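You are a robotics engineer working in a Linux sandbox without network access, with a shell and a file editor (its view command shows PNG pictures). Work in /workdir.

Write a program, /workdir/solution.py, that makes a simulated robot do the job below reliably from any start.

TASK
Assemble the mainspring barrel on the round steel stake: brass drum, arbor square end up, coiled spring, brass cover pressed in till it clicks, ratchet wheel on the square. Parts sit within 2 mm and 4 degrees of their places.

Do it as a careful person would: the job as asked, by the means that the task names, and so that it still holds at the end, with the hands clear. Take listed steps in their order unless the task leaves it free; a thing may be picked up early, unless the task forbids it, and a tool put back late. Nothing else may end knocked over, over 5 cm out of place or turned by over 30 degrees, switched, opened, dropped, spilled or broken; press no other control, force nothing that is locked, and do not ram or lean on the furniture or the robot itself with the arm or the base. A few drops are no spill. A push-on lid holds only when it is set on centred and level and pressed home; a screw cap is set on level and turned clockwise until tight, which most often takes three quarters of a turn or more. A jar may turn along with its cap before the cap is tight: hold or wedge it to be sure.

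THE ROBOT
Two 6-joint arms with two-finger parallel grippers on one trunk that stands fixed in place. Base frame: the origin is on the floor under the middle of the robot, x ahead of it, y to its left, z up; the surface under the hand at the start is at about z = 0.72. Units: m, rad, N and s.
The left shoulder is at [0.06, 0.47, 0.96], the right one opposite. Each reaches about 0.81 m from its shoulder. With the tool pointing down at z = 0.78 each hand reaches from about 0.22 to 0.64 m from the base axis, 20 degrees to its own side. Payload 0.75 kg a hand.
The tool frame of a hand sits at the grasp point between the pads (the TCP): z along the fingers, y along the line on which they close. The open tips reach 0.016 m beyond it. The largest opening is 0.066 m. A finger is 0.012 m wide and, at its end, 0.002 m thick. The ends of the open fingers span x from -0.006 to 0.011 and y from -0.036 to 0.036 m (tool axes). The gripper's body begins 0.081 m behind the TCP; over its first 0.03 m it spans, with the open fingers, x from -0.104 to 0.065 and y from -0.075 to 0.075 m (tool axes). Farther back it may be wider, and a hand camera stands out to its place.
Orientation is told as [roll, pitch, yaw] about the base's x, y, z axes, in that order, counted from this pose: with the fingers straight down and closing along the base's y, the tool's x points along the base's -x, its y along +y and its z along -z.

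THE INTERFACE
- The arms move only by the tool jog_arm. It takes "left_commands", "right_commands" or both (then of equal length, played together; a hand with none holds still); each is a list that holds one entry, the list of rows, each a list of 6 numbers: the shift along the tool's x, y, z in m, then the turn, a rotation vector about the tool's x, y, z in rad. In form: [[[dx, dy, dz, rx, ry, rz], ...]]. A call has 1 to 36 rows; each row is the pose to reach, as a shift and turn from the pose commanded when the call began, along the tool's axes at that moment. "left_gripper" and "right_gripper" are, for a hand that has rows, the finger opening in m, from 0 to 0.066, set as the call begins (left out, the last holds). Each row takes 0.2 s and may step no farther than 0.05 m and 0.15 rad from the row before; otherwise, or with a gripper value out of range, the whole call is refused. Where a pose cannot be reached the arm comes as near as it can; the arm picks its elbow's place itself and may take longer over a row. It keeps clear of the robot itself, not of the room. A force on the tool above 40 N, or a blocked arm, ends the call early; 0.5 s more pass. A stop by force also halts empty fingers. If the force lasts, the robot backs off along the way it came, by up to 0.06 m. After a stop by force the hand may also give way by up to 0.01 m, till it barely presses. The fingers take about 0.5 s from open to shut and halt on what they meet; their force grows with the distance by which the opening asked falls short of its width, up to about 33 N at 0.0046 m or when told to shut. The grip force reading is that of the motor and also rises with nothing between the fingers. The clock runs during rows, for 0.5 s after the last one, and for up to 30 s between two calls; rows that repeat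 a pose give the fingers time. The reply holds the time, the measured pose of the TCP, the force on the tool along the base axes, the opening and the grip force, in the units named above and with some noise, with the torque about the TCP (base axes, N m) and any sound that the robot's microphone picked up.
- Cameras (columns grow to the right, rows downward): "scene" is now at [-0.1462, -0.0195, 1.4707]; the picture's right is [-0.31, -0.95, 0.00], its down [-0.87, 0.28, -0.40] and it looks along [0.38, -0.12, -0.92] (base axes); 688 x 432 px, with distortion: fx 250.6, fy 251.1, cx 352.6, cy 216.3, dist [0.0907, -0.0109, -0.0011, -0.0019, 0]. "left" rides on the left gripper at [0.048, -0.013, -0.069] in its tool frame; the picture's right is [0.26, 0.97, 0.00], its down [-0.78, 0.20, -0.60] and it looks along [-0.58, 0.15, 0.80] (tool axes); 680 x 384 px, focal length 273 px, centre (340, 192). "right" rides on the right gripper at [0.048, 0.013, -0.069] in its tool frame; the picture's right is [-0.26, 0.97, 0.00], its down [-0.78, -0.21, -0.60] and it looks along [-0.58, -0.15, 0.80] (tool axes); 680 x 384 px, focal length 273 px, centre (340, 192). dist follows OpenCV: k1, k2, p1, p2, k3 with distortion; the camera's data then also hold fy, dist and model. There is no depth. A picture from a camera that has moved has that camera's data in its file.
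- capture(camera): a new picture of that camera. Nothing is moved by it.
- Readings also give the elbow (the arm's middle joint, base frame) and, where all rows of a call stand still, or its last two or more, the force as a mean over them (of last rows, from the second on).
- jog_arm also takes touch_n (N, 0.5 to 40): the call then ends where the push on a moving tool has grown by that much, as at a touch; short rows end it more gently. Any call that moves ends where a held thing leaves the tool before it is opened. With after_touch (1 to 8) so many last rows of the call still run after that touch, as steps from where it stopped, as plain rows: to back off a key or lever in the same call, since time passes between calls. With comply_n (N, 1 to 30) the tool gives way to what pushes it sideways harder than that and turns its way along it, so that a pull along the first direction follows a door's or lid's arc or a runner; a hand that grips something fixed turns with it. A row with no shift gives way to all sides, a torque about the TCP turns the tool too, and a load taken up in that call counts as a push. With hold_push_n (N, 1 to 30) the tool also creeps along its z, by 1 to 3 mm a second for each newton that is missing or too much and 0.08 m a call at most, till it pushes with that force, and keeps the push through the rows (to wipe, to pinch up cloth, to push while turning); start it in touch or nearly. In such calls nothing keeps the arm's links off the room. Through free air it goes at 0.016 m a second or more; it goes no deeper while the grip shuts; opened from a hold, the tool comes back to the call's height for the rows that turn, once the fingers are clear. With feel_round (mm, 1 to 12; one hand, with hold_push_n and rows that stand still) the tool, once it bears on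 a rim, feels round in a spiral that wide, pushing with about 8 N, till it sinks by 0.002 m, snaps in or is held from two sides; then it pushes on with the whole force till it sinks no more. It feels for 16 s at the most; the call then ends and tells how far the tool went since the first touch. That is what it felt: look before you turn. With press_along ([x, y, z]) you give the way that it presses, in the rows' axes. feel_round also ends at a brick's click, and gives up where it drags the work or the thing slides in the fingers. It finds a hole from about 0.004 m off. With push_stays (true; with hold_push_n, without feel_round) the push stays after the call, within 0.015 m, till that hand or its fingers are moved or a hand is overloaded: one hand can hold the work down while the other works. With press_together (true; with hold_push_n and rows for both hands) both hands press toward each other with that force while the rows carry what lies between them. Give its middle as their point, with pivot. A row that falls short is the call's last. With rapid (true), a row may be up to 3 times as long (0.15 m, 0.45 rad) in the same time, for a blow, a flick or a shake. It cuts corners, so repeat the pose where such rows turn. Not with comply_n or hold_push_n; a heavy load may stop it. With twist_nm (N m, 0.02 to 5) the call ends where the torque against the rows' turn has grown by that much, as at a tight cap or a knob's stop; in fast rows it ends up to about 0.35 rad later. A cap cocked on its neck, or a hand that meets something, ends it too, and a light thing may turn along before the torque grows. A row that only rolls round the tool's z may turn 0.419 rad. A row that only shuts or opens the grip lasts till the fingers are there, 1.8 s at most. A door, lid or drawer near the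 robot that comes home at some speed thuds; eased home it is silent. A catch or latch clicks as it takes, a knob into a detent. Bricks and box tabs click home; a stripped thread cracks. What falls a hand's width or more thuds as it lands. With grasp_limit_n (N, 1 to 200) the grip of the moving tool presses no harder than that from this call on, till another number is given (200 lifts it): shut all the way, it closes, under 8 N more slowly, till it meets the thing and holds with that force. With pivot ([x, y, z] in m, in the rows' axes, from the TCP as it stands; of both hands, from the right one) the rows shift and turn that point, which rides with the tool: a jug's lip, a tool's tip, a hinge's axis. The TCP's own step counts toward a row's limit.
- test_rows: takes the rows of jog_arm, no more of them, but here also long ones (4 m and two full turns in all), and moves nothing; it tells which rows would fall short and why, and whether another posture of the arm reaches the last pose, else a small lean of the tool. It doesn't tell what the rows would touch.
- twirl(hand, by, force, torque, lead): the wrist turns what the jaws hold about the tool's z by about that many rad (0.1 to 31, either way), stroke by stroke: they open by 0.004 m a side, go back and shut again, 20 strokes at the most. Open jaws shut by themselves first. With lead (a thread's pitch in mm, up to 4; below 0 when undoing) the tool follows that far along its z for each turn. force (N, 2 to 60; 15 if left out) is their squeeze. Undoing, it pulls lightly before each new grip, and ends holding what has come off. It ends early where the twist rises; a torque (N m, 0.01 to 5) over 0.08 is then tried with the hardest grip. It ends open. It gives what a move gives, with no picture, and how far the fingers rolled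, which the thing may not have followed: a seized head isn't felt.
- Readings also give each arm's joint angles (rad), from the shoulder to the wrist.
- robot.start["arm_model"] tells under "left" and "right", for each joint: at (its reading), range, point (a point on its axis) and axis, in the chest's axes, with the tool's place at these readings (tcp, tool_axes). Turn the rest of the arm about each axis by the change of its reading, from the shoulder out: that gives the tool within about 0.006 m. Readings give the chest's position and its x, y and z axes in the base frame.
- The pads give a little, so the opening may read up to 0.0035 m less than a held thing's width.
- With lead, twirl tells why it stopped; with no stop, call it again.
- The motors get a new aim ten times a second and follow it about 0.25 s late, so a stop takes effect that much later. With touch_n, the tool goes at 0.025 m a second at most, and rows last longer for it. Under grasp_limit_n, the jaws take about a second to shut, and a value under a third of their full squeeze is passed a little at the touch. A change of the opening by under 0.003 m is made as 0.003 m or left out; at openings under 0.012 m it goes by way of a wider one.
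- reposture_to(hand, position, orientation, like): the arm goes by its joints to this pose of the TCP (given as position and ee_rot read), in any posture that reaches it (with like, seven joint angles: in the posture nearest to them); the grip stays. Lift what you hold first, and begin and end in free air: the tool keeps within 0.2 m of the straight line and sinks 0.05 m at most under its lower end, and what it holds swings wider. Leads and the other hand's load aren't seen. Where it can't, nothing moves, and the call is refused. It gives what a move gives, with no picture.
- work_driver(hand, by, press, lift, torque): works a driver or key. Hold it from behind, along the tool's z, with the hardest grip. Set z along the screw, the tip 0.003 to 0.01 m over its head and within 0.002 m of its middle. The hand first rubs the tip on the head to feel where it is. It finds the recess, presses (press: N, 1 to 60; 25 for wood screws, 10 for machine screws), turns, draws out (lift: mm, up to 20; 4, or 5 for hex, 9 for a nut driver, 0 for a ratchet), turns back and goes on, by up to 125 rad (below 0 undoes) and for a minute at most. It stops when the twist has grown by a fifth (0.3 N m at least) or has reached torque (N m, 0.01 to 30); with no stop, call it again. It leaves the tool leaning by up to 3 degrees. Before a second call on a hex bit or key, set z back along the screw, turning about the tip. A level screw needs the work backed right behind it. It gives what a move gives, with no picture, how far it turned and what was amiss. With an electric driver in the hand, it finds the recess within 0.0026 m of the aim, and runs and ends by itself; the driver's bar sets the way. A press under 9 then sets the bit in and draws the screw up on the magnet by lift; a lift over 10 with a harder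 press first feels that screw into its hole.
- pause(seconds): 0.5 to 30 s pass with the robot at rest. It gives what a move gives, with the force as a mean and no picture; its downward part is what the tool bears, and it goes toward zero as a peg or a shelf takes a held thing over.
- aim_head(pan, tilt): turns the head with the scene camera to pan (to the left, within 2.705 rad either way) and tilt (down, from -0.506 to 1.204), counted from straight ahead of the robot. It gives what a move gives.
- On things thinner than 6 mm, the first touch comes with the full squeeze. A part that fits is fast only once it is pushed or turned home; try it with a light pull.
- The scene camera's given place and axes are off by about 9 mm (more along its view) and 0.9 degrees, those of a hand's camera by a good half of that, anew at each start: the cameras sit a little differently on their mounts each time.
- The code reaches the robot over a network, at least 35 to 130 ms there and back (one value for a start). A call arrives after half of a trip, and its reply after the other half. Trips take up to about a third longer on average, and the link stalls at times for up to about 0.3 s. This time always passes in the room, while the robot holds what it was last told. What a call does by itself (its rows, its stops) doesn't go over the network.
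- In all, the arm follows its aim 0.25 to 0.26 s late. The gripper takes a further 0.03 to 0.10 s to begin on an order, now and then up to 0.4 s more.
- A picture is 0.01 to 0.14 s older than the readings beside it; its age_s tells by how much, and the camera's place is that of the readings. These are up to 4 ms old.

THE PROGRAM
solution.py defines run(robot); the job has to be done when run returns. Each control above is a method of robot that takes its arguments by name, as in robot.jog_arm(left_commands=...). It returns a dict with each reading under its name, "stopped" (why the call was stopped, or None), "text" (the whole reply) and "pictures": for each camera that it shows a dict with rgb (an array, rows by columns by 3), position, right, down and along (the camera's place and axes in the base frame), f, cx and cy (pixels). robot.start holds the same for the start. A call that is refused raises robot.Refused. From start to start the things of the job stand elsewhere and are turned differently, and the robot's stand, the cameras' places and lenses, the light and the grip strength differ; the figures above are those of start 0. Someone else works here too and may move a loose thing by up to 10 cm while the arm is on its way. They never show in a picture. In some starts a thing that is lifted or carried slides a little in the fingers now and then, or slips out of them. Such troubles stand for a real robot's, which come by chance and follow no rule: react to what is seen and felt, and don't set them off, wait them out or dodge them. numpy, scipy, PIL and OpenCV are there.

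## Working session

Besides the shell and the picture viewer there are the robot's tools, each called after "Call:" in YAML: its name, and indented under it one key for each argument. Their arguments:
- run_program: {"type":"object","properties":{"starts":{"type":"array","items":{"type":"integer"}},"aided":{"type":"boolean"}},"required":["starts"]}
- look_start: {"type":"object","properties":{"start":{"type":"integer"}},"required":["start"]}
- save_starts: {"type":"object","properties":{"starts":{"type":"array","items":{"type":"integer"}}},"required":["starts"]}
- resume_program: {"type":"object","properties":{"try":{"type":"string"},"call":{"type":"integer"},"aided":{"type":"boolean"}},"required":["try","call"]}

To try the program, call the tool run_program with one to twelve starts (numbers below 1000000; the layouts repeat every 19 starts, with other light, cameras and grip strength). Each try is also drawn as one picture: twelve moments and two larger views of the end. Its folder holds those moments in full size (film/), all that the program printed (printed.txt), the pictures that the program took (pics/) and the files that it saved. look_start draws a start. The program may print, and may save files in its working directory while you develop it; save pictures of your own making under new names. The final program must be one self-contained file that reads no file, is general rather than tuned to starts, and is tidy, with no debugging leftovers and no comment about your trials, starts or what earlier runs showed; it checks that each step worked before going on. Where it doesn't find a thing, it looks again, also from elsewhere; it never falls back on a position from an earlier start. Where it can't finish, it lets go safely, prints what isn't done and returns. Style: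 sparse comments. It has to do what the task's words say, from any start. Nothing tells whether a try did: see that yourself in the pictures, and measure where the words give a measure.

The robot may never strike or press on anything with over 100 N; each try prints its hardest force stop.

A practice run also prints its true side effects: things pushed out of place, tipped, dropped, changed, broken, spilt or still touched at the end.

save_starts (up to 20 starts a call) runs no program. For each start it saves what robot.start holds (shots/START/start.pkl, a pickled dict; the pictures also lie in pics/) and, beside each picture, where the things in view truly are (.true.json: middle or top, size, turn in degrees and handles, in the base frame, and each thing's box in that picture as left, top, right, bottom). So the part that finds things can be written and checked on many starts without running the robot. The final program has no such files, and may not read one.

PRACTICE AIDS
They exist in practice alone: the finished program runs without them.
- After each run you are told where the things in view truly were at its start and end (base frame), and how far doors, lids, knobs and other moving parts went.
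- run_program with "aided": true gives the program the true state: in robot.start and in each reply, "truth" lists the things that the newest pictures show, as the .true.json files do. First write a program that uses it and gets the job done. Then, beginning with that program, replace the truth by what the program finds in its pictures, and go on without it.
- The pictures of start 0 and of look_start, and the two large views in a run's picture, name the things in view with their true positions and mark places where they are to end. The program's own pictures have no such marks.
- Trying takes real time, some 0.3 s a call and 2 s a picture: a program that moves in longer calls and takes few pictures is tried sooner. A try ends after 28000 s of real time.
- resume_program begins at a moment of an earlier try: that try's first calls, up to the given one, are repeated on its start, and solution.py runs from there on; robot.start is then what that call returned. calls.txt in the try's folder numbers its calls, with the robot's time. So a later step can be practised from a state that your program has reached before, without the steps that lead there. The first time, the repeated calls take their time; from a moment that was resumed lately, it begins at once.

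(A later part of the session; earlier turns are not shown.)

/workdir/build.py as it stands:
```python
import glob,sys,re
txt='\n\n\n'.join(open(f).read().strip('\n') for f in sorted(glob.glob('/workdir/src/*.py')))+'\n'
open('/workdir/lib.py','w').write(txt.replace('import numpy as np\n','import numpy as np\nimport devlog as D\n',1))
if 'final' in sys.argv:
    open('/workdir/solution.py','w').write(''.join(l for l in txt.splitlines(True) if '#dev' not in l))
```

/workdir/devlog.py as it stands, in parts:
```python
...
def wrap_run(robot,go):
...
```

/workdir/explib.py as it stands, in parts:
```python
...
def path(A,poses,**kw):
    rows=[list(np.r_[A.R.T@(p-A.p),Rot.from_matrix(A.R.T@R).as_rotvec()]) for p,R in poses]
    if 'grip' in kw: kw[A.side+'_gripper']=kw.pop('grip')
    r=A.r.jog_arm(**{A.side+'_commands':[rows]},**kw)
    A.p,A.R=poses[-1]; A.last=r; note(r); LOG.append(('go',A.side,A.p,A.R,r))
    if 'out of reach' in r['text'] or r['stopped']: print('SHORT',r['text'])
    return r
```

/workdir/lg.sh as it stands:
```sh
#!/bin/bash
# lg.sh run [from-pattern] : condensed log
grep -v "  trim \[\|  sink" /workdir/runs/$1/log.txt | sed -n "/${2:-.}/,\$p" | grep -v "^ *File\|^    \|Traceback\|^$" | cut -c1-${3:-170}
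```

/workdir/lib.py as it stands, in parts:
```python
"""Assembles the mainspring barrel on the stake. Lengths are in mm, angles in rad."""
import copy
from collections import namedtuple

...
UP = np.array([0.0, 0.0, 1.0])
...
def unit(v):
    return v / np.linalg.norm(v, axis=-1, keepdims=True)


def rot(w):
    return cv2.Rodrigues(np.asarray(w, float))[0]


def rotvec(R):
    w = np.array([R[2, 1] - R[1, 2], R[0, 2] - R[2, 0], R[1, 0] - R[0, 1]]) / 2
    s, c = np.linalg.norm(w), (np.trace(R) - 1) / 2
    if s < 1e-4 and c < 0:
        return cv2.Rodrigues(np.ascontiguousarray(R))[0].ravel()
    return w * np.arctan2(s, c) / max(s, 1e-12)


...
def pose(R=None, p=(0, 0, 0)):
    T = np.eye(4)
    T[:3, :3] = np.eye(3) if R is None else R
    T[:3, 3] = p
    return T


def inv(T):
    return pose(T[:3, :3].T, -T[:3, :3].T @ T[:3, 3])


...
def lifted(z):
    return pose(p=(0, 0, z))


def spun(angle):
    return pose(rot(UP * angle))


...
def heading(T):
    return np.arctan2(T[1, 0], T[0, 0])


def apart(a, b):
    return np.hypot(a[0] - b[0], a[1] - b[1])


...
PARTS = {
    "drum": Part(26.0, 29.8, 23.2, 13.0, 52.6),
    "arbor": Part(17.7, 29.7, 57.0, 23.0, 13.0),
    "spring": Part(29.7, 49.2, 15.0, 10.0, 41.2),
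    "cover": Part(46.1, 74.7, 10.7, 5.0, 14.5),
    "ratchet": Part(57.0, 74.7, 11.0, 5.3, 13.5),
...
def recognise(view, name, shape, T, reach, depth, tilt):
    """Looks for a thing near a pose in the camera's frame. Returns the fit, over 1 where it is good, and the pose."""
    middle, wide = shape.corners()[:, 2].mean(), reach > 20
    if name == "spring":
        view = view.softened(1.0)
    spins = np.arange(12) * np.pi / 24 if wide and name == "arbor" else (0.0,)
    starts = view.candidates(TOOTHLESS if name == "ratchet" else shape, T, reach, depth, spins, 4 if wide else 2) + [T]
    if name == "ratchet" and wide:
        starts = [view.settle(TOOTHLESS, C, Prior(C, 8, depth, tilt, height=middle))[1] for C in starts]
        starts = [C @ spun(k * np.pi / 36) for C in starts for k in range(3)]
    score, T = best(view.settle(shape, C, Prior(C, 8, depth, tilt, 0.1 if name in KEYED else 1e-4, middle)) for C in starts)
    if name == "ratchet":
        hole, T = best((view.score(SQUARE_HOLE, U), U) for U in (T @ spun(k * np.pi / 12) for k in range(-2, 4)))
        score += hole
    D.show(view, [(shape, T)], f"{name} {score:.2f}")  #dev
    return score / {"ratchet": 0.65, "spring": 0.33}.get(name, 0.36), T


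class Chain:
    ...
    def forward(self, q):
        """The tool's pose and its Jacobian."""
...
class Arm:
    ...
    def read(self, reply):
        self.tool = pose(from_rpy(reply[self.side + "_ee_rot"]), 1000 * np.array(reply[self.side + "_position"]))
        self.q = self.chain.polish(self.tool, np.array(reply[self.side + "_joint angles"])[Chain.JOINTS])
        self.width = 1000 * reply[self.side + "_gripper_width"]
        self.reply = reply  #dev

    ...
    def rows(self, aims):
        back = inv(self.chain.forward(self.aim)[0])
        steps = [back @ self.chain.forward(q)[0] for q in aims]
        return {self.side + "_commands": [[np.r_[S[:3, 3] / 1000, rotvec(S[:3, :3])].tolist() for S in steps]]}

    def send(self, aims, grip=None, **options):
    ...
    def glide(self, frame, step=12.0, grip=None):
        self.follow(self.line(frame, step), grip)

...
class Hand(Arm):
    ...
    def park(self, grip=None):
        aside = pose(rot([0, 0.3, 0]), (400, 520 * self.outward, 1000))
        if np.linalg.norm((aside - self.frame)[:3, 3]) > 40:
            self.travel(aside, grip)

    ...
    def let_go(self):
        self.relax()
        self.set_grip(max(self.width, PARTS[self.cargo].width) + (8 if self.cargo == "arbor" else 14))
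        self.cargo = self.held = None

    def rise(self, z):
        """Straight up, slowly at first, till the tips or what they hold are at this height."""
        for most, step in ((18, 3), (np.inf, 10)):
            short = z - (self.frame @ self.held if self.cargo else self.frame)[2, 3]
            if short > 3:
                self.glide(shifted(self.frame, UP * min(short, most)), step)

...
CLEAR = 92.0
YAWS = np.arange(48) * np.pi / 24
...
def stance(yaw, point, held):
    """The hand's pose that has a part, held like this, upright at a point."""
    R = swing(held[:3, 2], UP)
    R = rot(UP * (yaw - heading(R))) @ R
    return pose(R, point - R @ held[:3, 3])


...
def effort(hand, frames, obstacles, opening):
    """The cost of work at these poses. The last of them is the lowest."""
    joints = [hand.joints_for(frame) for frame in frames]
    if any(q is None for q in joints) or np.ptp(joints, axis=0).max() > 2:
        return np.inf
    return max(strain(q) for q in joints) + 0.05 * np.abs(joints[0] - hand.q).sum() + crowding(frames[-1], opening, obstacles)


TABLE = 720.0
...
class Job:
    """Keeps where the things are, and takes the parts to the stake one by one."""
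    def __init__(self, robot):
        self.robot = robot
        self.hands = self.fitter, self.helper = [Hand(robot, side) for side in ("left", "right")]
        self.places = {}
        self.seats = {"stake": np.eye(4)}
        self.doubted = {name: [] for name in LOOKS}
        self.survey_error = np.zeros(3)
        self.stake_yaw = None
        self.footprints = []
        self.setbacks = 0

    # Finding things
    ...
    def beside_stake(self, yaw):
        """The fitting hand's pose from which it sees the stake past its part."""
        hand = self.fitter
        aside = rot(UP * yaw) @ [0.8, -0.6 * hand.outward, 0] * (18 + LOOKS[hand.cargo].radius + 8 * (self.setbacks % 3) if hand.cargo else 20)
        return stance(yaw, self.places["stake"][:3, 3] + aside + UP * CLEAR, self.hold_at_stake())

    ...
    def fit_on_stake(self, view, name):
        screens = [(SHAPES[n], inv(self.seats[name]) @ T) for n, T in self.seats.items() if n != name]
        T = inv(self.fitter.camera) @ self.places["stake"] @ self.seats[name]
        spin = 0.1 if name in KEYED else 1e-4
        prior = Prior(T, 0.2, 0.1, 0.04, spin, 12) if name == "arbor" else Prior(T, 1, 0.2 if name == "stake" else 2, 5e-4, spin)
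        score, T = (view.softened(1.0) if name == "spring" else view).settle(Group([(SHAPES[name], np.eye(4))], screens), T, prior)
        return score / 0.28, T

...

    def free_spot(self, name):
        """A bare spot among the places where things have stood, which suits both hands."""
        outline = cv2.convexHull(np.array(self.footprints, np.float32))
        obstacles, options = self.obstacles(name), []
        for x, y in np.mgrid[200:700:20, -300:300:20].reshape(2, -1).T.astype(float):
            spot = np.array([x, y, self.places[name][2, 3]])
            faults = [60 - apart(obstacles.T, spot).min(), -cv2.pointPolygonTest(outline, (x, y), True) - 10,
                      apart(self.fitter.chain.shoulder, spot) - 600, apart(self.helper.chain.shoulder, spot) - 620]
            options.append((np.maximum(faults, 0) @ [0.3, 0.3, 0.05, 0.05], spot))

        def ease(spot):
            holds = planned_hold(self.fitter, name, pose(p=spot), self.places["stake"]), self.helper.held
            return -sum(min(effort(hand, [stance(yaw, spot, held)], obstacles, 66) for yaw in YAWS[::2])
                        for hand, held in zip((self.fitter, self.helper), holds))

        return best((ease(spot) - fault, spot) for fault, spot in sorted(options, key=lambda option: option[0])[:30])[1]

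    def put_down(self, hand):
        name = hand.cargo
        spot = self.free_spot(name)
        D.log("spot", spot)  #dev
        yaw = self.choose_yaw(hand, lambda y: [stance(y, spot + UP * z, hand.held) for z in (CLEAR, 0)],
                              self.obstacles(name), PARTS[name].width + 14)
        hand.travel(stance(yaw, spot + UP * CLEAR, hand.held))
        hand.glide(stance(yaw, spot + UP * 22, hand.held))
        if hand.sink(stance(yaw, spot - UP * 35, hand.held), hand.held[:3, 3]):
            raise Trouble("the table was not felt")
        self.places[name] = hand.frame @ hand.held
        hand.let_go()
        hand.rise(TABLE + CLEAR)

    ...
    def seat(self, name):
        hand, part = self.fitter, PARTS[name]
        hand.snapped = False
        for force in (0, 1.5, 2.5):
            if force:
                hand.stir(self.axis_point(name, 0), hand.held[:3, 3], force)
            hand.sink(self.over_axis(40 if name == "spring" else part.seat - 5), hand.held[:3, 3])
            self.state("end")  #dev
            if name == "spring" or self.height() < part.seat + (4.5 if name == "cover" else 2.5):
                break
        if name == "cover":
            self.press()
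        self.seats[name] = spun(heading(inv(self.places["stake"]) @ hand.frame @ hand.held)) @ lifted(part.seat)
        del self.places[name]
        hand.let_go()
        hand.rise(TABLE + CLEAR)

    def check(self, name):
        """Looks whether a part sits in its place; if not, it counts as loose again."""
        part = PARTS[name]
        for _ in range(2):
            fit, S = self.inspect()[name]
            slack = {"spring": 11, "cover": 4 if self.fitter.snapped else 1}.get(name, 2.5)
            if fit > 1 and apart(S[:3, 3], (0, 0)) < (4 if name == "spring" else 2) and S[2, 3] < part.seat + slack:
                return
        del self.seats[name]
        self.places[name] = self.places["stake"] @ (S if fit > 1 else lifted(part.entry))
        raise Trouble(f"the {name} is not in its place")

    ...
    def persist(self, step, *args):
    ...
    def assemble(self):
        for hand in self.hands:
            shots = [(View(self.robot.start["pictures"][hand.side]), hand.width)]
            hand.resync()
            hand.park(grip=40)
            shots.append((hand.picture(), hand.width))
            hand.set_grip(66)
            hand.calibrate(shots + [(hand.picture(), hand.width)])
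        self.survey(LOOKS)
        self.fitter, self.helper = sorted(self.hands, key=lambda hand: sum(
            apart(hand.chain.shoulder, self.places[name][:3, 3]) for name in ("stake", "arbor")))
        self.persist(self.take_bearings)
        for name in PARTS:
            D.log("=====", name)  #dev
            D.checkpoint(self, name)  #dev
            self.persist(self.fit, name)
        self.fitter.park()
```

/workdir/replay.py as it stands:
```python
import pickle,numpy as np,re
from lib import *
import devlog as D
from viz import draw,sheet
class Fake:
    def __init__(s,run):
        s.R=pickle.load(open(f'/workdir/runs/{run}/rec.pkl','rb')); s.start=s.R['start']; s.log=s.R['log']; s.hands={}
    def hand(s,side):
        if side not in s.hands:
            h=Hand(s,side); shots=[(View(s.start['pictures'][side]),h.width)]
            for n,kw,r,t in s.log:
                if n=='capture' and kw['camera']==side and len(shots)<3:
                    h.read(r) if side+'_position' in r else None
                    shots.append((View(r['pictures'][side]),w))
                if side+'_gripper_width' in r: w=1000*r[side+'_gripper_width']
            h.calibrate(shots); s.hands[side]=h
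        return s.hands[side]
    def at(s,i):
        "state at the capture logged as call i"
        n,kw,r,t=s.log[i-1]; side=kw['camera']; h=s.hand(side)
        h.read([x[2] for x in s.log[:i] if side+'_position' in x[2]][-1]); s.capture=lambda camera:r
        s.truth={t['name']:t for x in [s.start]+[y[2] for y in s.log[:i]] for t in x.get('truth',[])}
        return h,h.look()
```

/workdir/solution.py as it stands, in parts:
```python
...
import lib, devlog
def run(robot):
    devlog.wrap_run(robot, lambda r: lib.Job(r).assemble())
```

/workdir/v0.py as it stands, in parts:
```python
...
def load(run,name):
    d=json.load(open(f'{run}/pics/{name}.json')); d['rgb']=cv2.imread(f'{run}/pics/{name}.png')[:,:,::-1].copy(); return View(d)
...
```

```bash
cd /workdir && ./lg.sh 019_start10 "===== ratchet" 170 | tail -22; cat > tmp/r4.py <<'E'
import sys,glob; sys.path.insert(0,'/workdir')
from replay import *
for run in ('019_start6','019_start10'):
    job=pickle.load(open(glob.glob(f'runs/{run}/ck_ratchet_*')[0],'rb')); h=job.fitter; st=job.places['stake']
    print(run,st[:3,3],apart(st[:3,3],h.chain.shoulder),'arbor',heading(st@job.seats['arbor']),'sag',np.degrees(rotvec(h.sag[:3,:3])),job.stake_yaw)
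    print(h.chain.range.T)
    for lean in (.45,.55,.62,.7):
        held=inv(pose(rot([0,lean,0]),UP*5.3)); h.cargo='ratchet'; h.held=held
        print(lean,' '.join('%s'%(f'{e:4.1f}' if e<99 else '   .') for e in [effort(h,[job.beside_stake(y),stance(y,st[:3,3]+UP*57,held)],np.empty((0,3)),0) for y in YAWS[:32]]))
        print('    ',' '.join('%s'%(f'{e:4.1f}' if e<99 else '   .') for e in [effort(h,[stance(y,st[:3,3]+UP*92,held),stance(y,st[:3,3]+UP*57,held)],np.empty((0,3)),0) for y in YAWS[:32]]))
E
python3 tmp/r4.py
```

```text
272 ===== ratchet
275 yaw right 5.76 cost 0.19 [0.6 1.1 1.0 0.4 1.3 1.0]
277 refind ratchet 1.72 d [21.1 -3.5 3.4] sag [1.0 -3.0 0.5] at [455.6 -102.2 723.4]
278 yaw right 5.50 cost 0.03 [0.6 1.1 1.0 0.5 1.3 1.2]
280 refind ratchet 2.08 d [-0.8 2.6 1.9] sag [1.3 -2.2 0.6] at [454.8 -99.6 725.3]
282 refind ratchet 2.13 d [0.2 -0.2 -0.6] sag [1.0 -2.3 0.5] at [455.0 -99.9 724.7]
289 grasp miss [0.1 -0.0 -0.7]
291 gripped 13.60 [0.1 0.1 4.9] 29.30
294 held ratchet 1.56 [0.4 -0.4 4.7] tilt [-24.4 -0.3] spin 42.33 w 13.60
294 spot [420.0 20.0 724.7]
295 yaw right 4.84 cost 0.08 [0.8 1.0 1.1 0.5 0.8 1.9]
312 yaw left 3.27 cost 0.57 [1.1 0.9 1.3 -0.7 0.8 -1.6]
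314 refind ratchet 1.47 d [-0.7 1.3 2.4] sag [-0.1 -1.7 6.3] at [420.9 23.9 723.9]
315 yaw left 3.27 cost -0.43 [1.1 0.9 1.3 -0.7 0.9 -1.6]
317 refind ratchet 2.04 d [-0.7 -0.6 -0.8] sag [-0.0 -1.8 6.3] at [420.1 23.3 723.2]
319 refind ratchet 2.19 d [-0.2 0.1 -0.1] sag [-0.5 -2.1 6.0] at [420.0 23.4 723.0]
325 grasp miss [0.9 -1.7 0.4]
327 gripped 13.90 [1.9 -0.9 6.0] 29.20
330 held ratchet 1.67 [0.6 0.5 5.8] tilt [-30.8 0.1] spin 126.51 w 13.90
331 TROUBLE Misfit('no pose of the hand reaches there')
TypeError: 'NoneType' object is not subscriptable
331 real 398.97
019_start6 [523.44   0.28 724.23] 660.2904702907631 arbor -0.7854115178179342 sag [-0.6  -3.32  0.3 ] 1.7016960206944713
[[-3.05 -1.82  0.03 -3.05 -1.83 -3.05]
 [ 3.05  1.22  3.11  3.05  2.2   3.05]]
0.45    .    .    .    .    .    .    .    .    .    .    .    .  3.2  0.6  0.0  0.1  1.4  6.1    .  8.6  2.4  0.4  0.3  0.6  2.1    .    .    .    .    .    .    .
        .    .    .    .    .    .    .    .    .    .    .    .  3.1  0.8  0.1  0.1  1.6  6.3    .  7.3  2.2  0.3  0.3  0.8  2.6    .    .    .    .    .    .    .
0.55    .    .    .    .    .    .    .    .    .    .    .  7.5  0.8  0.0  0.1  0.5  1.2  5.3    .  8.1  2.1  1.2  0.6  0.3  0.6  2.8    .    .    .    .    .    .
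        .    .    .    .    .    .    .    .    .    .    .  3.9  0.6  0.0  0.1  0.5  1.2  5.3    .  6.4  1.6  0.9  0.4  0.3  0.7  3.2    .    .    .    .    .    .
0.62    .    .    .    .    .    .    .    .    .    .    .  4.1  0.2  0.0  0.4  1.1  2.1  4.8    .  7.5  2.9  1.9  0.9  0.4  0.3  1.6    .    .    .    .    .    .
        .    .    .    .    .    .    .    .    .    .    .  2.0  0.1  0.0  0.4  1.1  2.1  4.8    .  5.9  2.5  1.5  0.7  0.3  0.3  1.7    .    .    .    .    .    .
0.7    .    .    .    .    .    .    .    .    .    .    .  2.3  0.0  0.1  0.7  1.9  3.4  5.0    .  6.5  4.4  2.7  1.3  0.5  0.3  0.8    .    .    .    .    .    .
        .    .    .    .    .    .    .    .    .    .    .  0.9  0.0  0.1  0.7  1.8  3.4  5.0    .  5.5  3.9  2.3  1.1  0.4  0.3  0.8    .    .    .    .    .    .
019_start10 [519.81  -1.32 719.95] 658.6005932720877 arbor 1.0842623504085922 sag [ 0.15 -2.21  6.44] 3.010692959690218
[[-3.05 -1.82  0.03 -3.05 -1.83 -3.05]
 [ 3.05  1.22  3.11  3.05  2.2   3.05]]
0.45    .    .    .    .    .    .    .    .    .    .    .    .  2.8  0.7  0.3  0.3  0.8  4.4    .    .  3.8  0.5  0.1  0.6  2.5    .    .    .    .    .    .    .
        .    .    .    .    .    .    .    .    .    .    .    .  2.8  0.9  0.4  0.3  0.9  4.5    . 10.0  3.8  0.7  0.2  0.9  3.1    .    .    .    .    .    .    .
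0.55    .    .    .    .    .    .    .    .    .    .    .  5.6  0.8  0.3  0.4  0.8  1.3  4.2    . 10.0  2.5  0.7  0.2  0.0  0.5  3.3    .    .    .    .    .    .
        .    .    .    .    .    .    .    .    .    .    .  3.2  0.7  0.3  0.4  0.7  1.2  4.2    .  8.5  2.2  0.4  0.1  0.0  0.7  3.7    .    .    .    .    .    .
0.62    .    .    .    .    .    .    .    .    .    .    .  3.2  0.4  0.3  0.7  1.4  2.3  4.3    .  8.8  2.4  1.3  0.5  0.1  0.1  1.8    .    .    .    .    .    .
        .    .    .    .    .    .    .    .    .    .    .  1.6  0.3  0.3  0.7  1.4  2.3  4.3    .  7.4  2.0  1.0  0.3  0.0  0.1  1.9    .    .    .    .    .    .
0.7    .    .    .    .    .    .    .    .    .    .    .  1.7  0.3  0.4  1.1  2.2  3.7  5.1    .  6.6  3.6  2.1  0.9  0.2  0.0  0.9    .    .    .    .    .    .
        .    .    .    .    .    .    .    .    .    .    .  0.8  0.3  0.4  1.1  2.2  3.7  5.1    .  5.8  3.2  1.7  0.6  0.1  0.0  0.9    .    .    .    .    .    .
```

```bash
cd /workdir && python3 - <<'E'
import pickle,numpy as np,glob
np.set_printoptions(precision=2,suppress=True)
for run,c in (('019_start6',416),('019_start10',331)):
    L=pickle.load(open(f'runs/{run}/rec.pkl','rb'))['log']
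    n,kw,r,t=L[c-1]; print(n,r['text']); print(np.array(list(kw.values())[0][0]))
for f in sorted(glob.glob('runs/01[579]*/rec.pkl')):
    L=pickle.load(open(f,'rb'))['log']
    print(f,sum(n=='test_rows' for n,*_ in L),[(i+1,r['text'][:110]) for i,(n,kw,r,t) in enumerate(L) if n=='test_rows' and 'fall short' in r['text']][:3])
E
```

```text
test_rows left hand would fall short: row 4, 5, 6, 7 (row 4: joint 6 at its end (1 is at the shoulder); short by 0.009 m and 1.868 rad; another posture of the arm reaches the last pose)
[[ 0.01 -0.01  0.02  0.04 -0.11 -0.85]
 [ 0.02 -0.02  0.04  0.15 -0.2  -1.7 ]
 [ 0.03 -0.02  0.05  0.34 -0.26 -2.53]
 [ 0.05 -0.03  0.07 -0.56  0.23  2.81]
 [ 0.07 -0.03  0.08 -0.6   0.07  1.96]
 [ 0.1  -0.04  0.09 -0.63 -0.09  1.12]
 [ 0.06 -0.    0.13 -0.63 -0.09  1.12]]
test_rows left hand would fall short: row 4, 5, 6, 7 (row 4: joint 6 at its end (1 is at the shoulder); short by 0.008 m and 1.676 rad; another posture of the arm reaches the last pose)
[[-0.   -0.01  0.02  0.02 -0.15 -0.82]
 [ 0.   -0.01  0.04  0.13 -0.29 -1.64]
 [ 0.01 -0.01  0.05  0.35 -0.39 -2.45]
 [ 0.02 -0.01  0.07 -0.63  0.4   2.84]
 [ 0.05 -0.02  0.08 -0.69  0.2   1.99]
 [ 0.07 -0.02  0.09 -0.71  0.    1.13]
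 [ 0.04  0.01  0.12 -0.71  0.    1.13]]
runs/015_start1/rec.pkl 12 [(115, 'right hand would fall short: row 6 (row 6: joint 2 at its end (1 is at the shoulder); short by 0.04 m and 5.00'), (116, 'right hand would fall short: row 6 (row 6: joint 2 at its end (1 is at the shoulder); short by 0.041 m and 5.1'), (117, 'right hand would fall short: row 5, 6, 7 (row 5: joint 2 at its end (1 is at the shoulder); short by 0.035 m a')]
runs/015_start10/rec.pkl 0 []
runs/015_start16/rec.pkl 18 []
runs/015_start5/rec.pkl 10 [(20, 'left hand would fall short: row 6, 7 (row 6: joint 2 at its end (1 is at the shoulder); short by 0.025 m and 5'), (21, 'left hand would fall short: row 5, 6, 7 (row 5: joint 6 at its end (1 is at the shoulder); short by 0.01 m and'), (22, 'left hand would fall short: row 5, 6, 7 (row 5: joint 6 at its end (1 is at the shoulder); short by 0.01 m and')]
runs/017_start1/rec.pkl 44 [(119, 'right hand would fall short: row 6, 7 (row 6: joint 2 at its end (1 is at the shoulder); short by 0.04 m and 4'), (120, 'right hand would fall short: row 6, 7 (row 6: joint 2 at its end (1 is at the shoulder); short by 0.039 m and '), (121, 'right hand would fall short: row 6, 7 (row 6: joint 2 at its end (1 is at the shoulder); short by 0.038 m and ')]
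runs/017_start10/rec.pkl 33 [(215, 'left hand would fall short: row 4, 5, 6, 7 (row 4: joint 6 at its end (1 is at the shoulder); short by 0.008 m'), (216, 'left hand would fall short: row 4, 5, 6, 7 (row 4: joint 6 at its end (1 is at the shoulder); short by 0.007 m'), (436, 'left hand would fall short: row 5, 6, 7 (row 5: joint 6 at its end (1 is at the shoulder); short by 0.009 m an')]
runs/017_start2/rec.pkl 27 [(183, 'left hand would fall short: row 6, 7 (row 6: joint 2 at its end (1 is at the shoulder); short by 0.11 m and 4.'), (184, 'left hand would fall short: row 6, 7 (row 6: joint 2 at its end (1 is at the shoulder); short by 0.106 m and 4'), (199, 'left hand would fall short: row 4, 5, 6, 7 (row 4: joint 6 at its end (1 is at the shoulder); short by 0.009 m')]
runs/017_start3/rec.pkl 36 [(105, "left hand would fall short: row 7 (row 7: the arm would meet the robot's body; short by 0.061 m and 0.0 rad; n"), (106, "left hand would fall short: row 7 (row 7: the arm would meet the robot's body; short by 0.063 m and 0.0 rad; n"), (107, "left hand would fall short: row 7 (row 7: the arm would meet the robot's body; short by 0.066 m and 0.0 rad; n")]
runs/017_start5/rec.pkl 30 [(20, 'left hand would fall short: row 6, 7 (row 6: joint 2 at its end (1 is at the shoulder); short by 0.024 m and 5'), (21, 'left hand would fall short: row 5, 6, 7 (row 5: joint 6 at its end (1 is at the shoulder); short by 0.01 m and'), (22, 'left hand would fall short: row 5, 6, 7 (row 5: joint 6 at its end (1 is at the shoulder); short by 0.01 m and')]
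runs/017_start7/rec.pkl 32 [(100, "left hand would fall short: row 7 (row 7: the arm would meet the robot's body; short by 0.068 m and 0.0 rad; n"), (101, "left hand would fall short: row 7 (row 7: the arm would meet the robot's body; short by 0.068 m and 0.0 rad; n"), (102, "left hand would fall short: row 7 (row 7: the arm would meet the robot's body; short by 0.068 m and 0.0 rad; n")]
runs/019_start10/rec.pkl 27 [(153, 'left hand would fall short: row 5, 6, 7 (row 5: joint 6 at its end (1 is at the shoulder); short by 0.006 m an'), (331, 'left hand would fall short: row 4, 5, 6, 7 (row 4: joint 6 at its end (1 is at the shoulder); short by 0.008 m')]
runs/019_start5/rec.pkl 26 [(20, 'left hand would fall short: row 6, 7 (row 6: joint 2 at its end (1 is at the shoulder); short by 0.024 m and 5'), (21, 'left hand would fall short: row 5, 6, 7 (row 5: joint 6 at its end (1 is at the shoulder); short by 0.01 m and'), (22, 'left hand would fall short: row 5, 6, 7 (row 5: joint 6 at its end (1 is at the shoulder); short by 0.01 m and')]
runs/019_start6/rec.pkl 39 [(75, 'left hand would fall short: row 5, 6, 7 (row 5: joint 2 at its end (1 is at the shoulder); short by 0.026 m an'), (275, 'left hand would fall short: row 5, 6, 7 (row 5: joint 6 at its end (1 is at the shoulder); short by 0.005 m an'), (416, 'left hand would fall short: row 4, 5, 6, 7 (row 4: joint 6 at its end (1 is at the shoulder); short by 0.009 m')]
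runs/019_start7/rec.pkl 62 [(103, "left hand would fall short: row 7 (row 7: the arm would meet the robot's body; short by 0.068 m and 0.0 rad; n"), (104, "left hand would fall short: row 7 (row 7: the arm would meet the robot's body; short by 0.068 m and 0.0 rad; n"), (146, "left hand would fall short: row 7 (row 7: the arm would meet the robot's body; short by 0.037 m and 0.0 rad; n")]
```

```bash
cd /workdir && cat > tmp/ed.py <<'E'
import sys
def sub(f,a,b,n=1):
    s=open('/workdir/src/'+f).read()
    assert s.count(a)==n,(f,a[:60],s.count(a))
    open('/workdir/src/'+f,'w').write(s.replace(a,b))
E
python3 - <<'E'
import sys; sys.path.insert(0,'tmp')
from ed import sub
sub('d_arm.py','''        steps = [back @ self.chain.forward(q)[0] for q in aims]
        return {self.side + "_commands": [[np.r_[S[:3, 3] / 1000, rotvec(S[:3, :3])].tolist() for S in steps]]}
''','''        rows, turn = [], np.zeros(3)
        for q in aims:
            step = back @ self.chain.forward(q)[0]
            w = rotvec(step[:3, :3])
            turn = w if np.linalg.norm(w - turn) < np.pi else w - 2 * np.pi * unit(w)
            rows.append(np.r_[step[:3, 3] / 1000, turn].tolist())
        return {self.side + "_commands": [rows]}
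''')
sub('b3_view.py','{"ratchet": 0.65, "spring": 0.33}','{"ratchet": 0.52, "spring": 0.33}')
sub('h_job.py','return score / 0.28, T','return score / (0.2 if name == "ratchet" else 0.28), T')
sub('h_job.py','slack = {"spring": 11, "cover"','slack = {"spring": 11, "ratchet": 3.5, "cover"')
sub('h_job.py','''    def free_spot(self, name):
        """A bare spot among the places where things have stood, which suits both hands."""
''','''    def free_spot(self, hand):
        """A bare spot for the hand's part among the places where things have stood, which the fitting hand reaches well."""
        name = hand.cargo
''')
sub('h_job.py','''            spot = np.array([x, y, self.places[name][2, 3]])
''','''            spot = np.array([x, y, TABLE])
''')
sub('h_job.py','apart(self.helper.chain.shoulder, spot) - 620]','apart(hand.chain.shoulder, spot) - 620]')
sub('h_job.py','''self.places["stake"]), self.helper.held
            return -sum(min(effort(hand, [stance(yaw, spot, held)], obstacles, 66) for yaw in YAWS[::2])
                        for hand, held in zip((self.fitter, self.helper), holds))
''','''self.places["stake"]), hand.held
            return -sum(min(effort(arm, [stance(yaw, spot, held)], obstacles, 66) for yaw in YAWS[::2])
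                        for arm, held in zip((self.fitter, hand), holds))
''')
sub('h_job.py','spot = self.free_spot(name)','spot = self.free_spot(hand)')
sub('h_job.py','hand.glide(stance(yaw, spot + UP * 22, hand.held))','hand.glide(stance(yaw, spot + UP * 25, hand.held))')
sub('h_job.py','''        self.seats[name] = spun(heading(inv(self.places["stake"]) @ hand.frame @ hand.held)) @ lifted(part.seat)
        del self.places[name]
        hand.let_go()
        hand.rise(TABLE + CLEAR)
''','''        self.leave_on_stake(name)
        hand.let_go()
        hand.rise(TABLE + CLEAR)

    def leave_on_stake(self, name):
        self.seats[name] = spun(heading(inv(self.places["stake"]) @ self.fitter.frame @ self.fitter.held)) @ lifted(PARTS[name].seat)
        del self.places[name]
''')
sub('h_job.py','''                name = hand.cargo
                self.places[name] = pose(p=np.r_[(hand.frame @ hand.held)[:2, 3], self.places[name][2, 3]])
                hand.let_go()
''','''                name, spot = hand.cargo, (hand.frame @ hand.held)[:3, 3]
                self.places[name] = pose(p=np.r_[spot[:2], self.places[name][2, 3]])
                if hand is self.fitter and apart(spot, self.places["stake"][:3, 3]) < 25:
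                    self.leave_on_stake(name)
                hand.let_go()
''')
s=open('src/h_job.py').read()
s=s.rstrip('\n')+'''

    def give_up(self):
        for hand in self.hands:
            for step in (self.recover, lambda _: hand.cargo and self.put_down(hand), lambda _: hand.park(grip=None if hand.cargo else 66)):
                with contextlib.suppress(Trouble, self.robot.Refused):
                    step(None)
'''
open('src/h_job.py','w').write(s)
open('src/z_run.py','w').write('''def run(robot):
    job = Job(robot)
    try:
        job.assemble()
    except (Trouble, robot.Refused) as trouble:
        print(f"Not done: {', '.join(name for name in PARTS if name not in job.done)}, because {trouble}.")
        job.give_up()
    else:
        print("The barrel is assembled.")
''')
sub('h_job.py','''        self.footprints = []
''','''        self.footprints = []
        self.done = []
''')
sub('h_job.py','''            self.persist(self.fit, name)
''','''            self.persist(self.fit, name)
            self.done.append(name)
''')
sub('a_base.py','import copy\n','import contextlib\nimport copy\n')
E
python3 build.py; cat > tmp/sol_dev.py <<'E'
import sys; sys.path.insert(0,'/workdir')
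import lib, devlog
def run(robot):
    devlog.wrap_run(robot, lib.run)
E
cp tmp/sol_dev.py solution.py; python3 -c "import lib"; cat dev.py | head -40
```

```text
import pickle, numpy as np
class Rec:
    """records every call"""
    def __init__(s,robot):
        s._r=robot; s.start=robot.start; s.Refused=robot.Refused; s.log=[]; s.truth={}; s.tag=None; s._note(robot.start)
    def _note(s,r):
        for t in r.get('truth',[]): s.truth[t['name']]=t
    def __getattr__(s,n):
        f=getattr(s._r,n)
        def g(**kw):
            r=f(**kw); s._note(r); s.log.append((n,kw,r,s.tag)); return r
        return g
    def save(s,extra=None):
        pickle.dump(dict(start=s.start,log=s.log,extra=extra),open('rec.pkl','wb'))
NAMES=dict(drum='toothed barrel drum',arbor='barrel arbor',spring='coiled mainspring',cover='barrel cover',ratchet='ratchet wheel',stake='round steel stake',block='arbor block')
```

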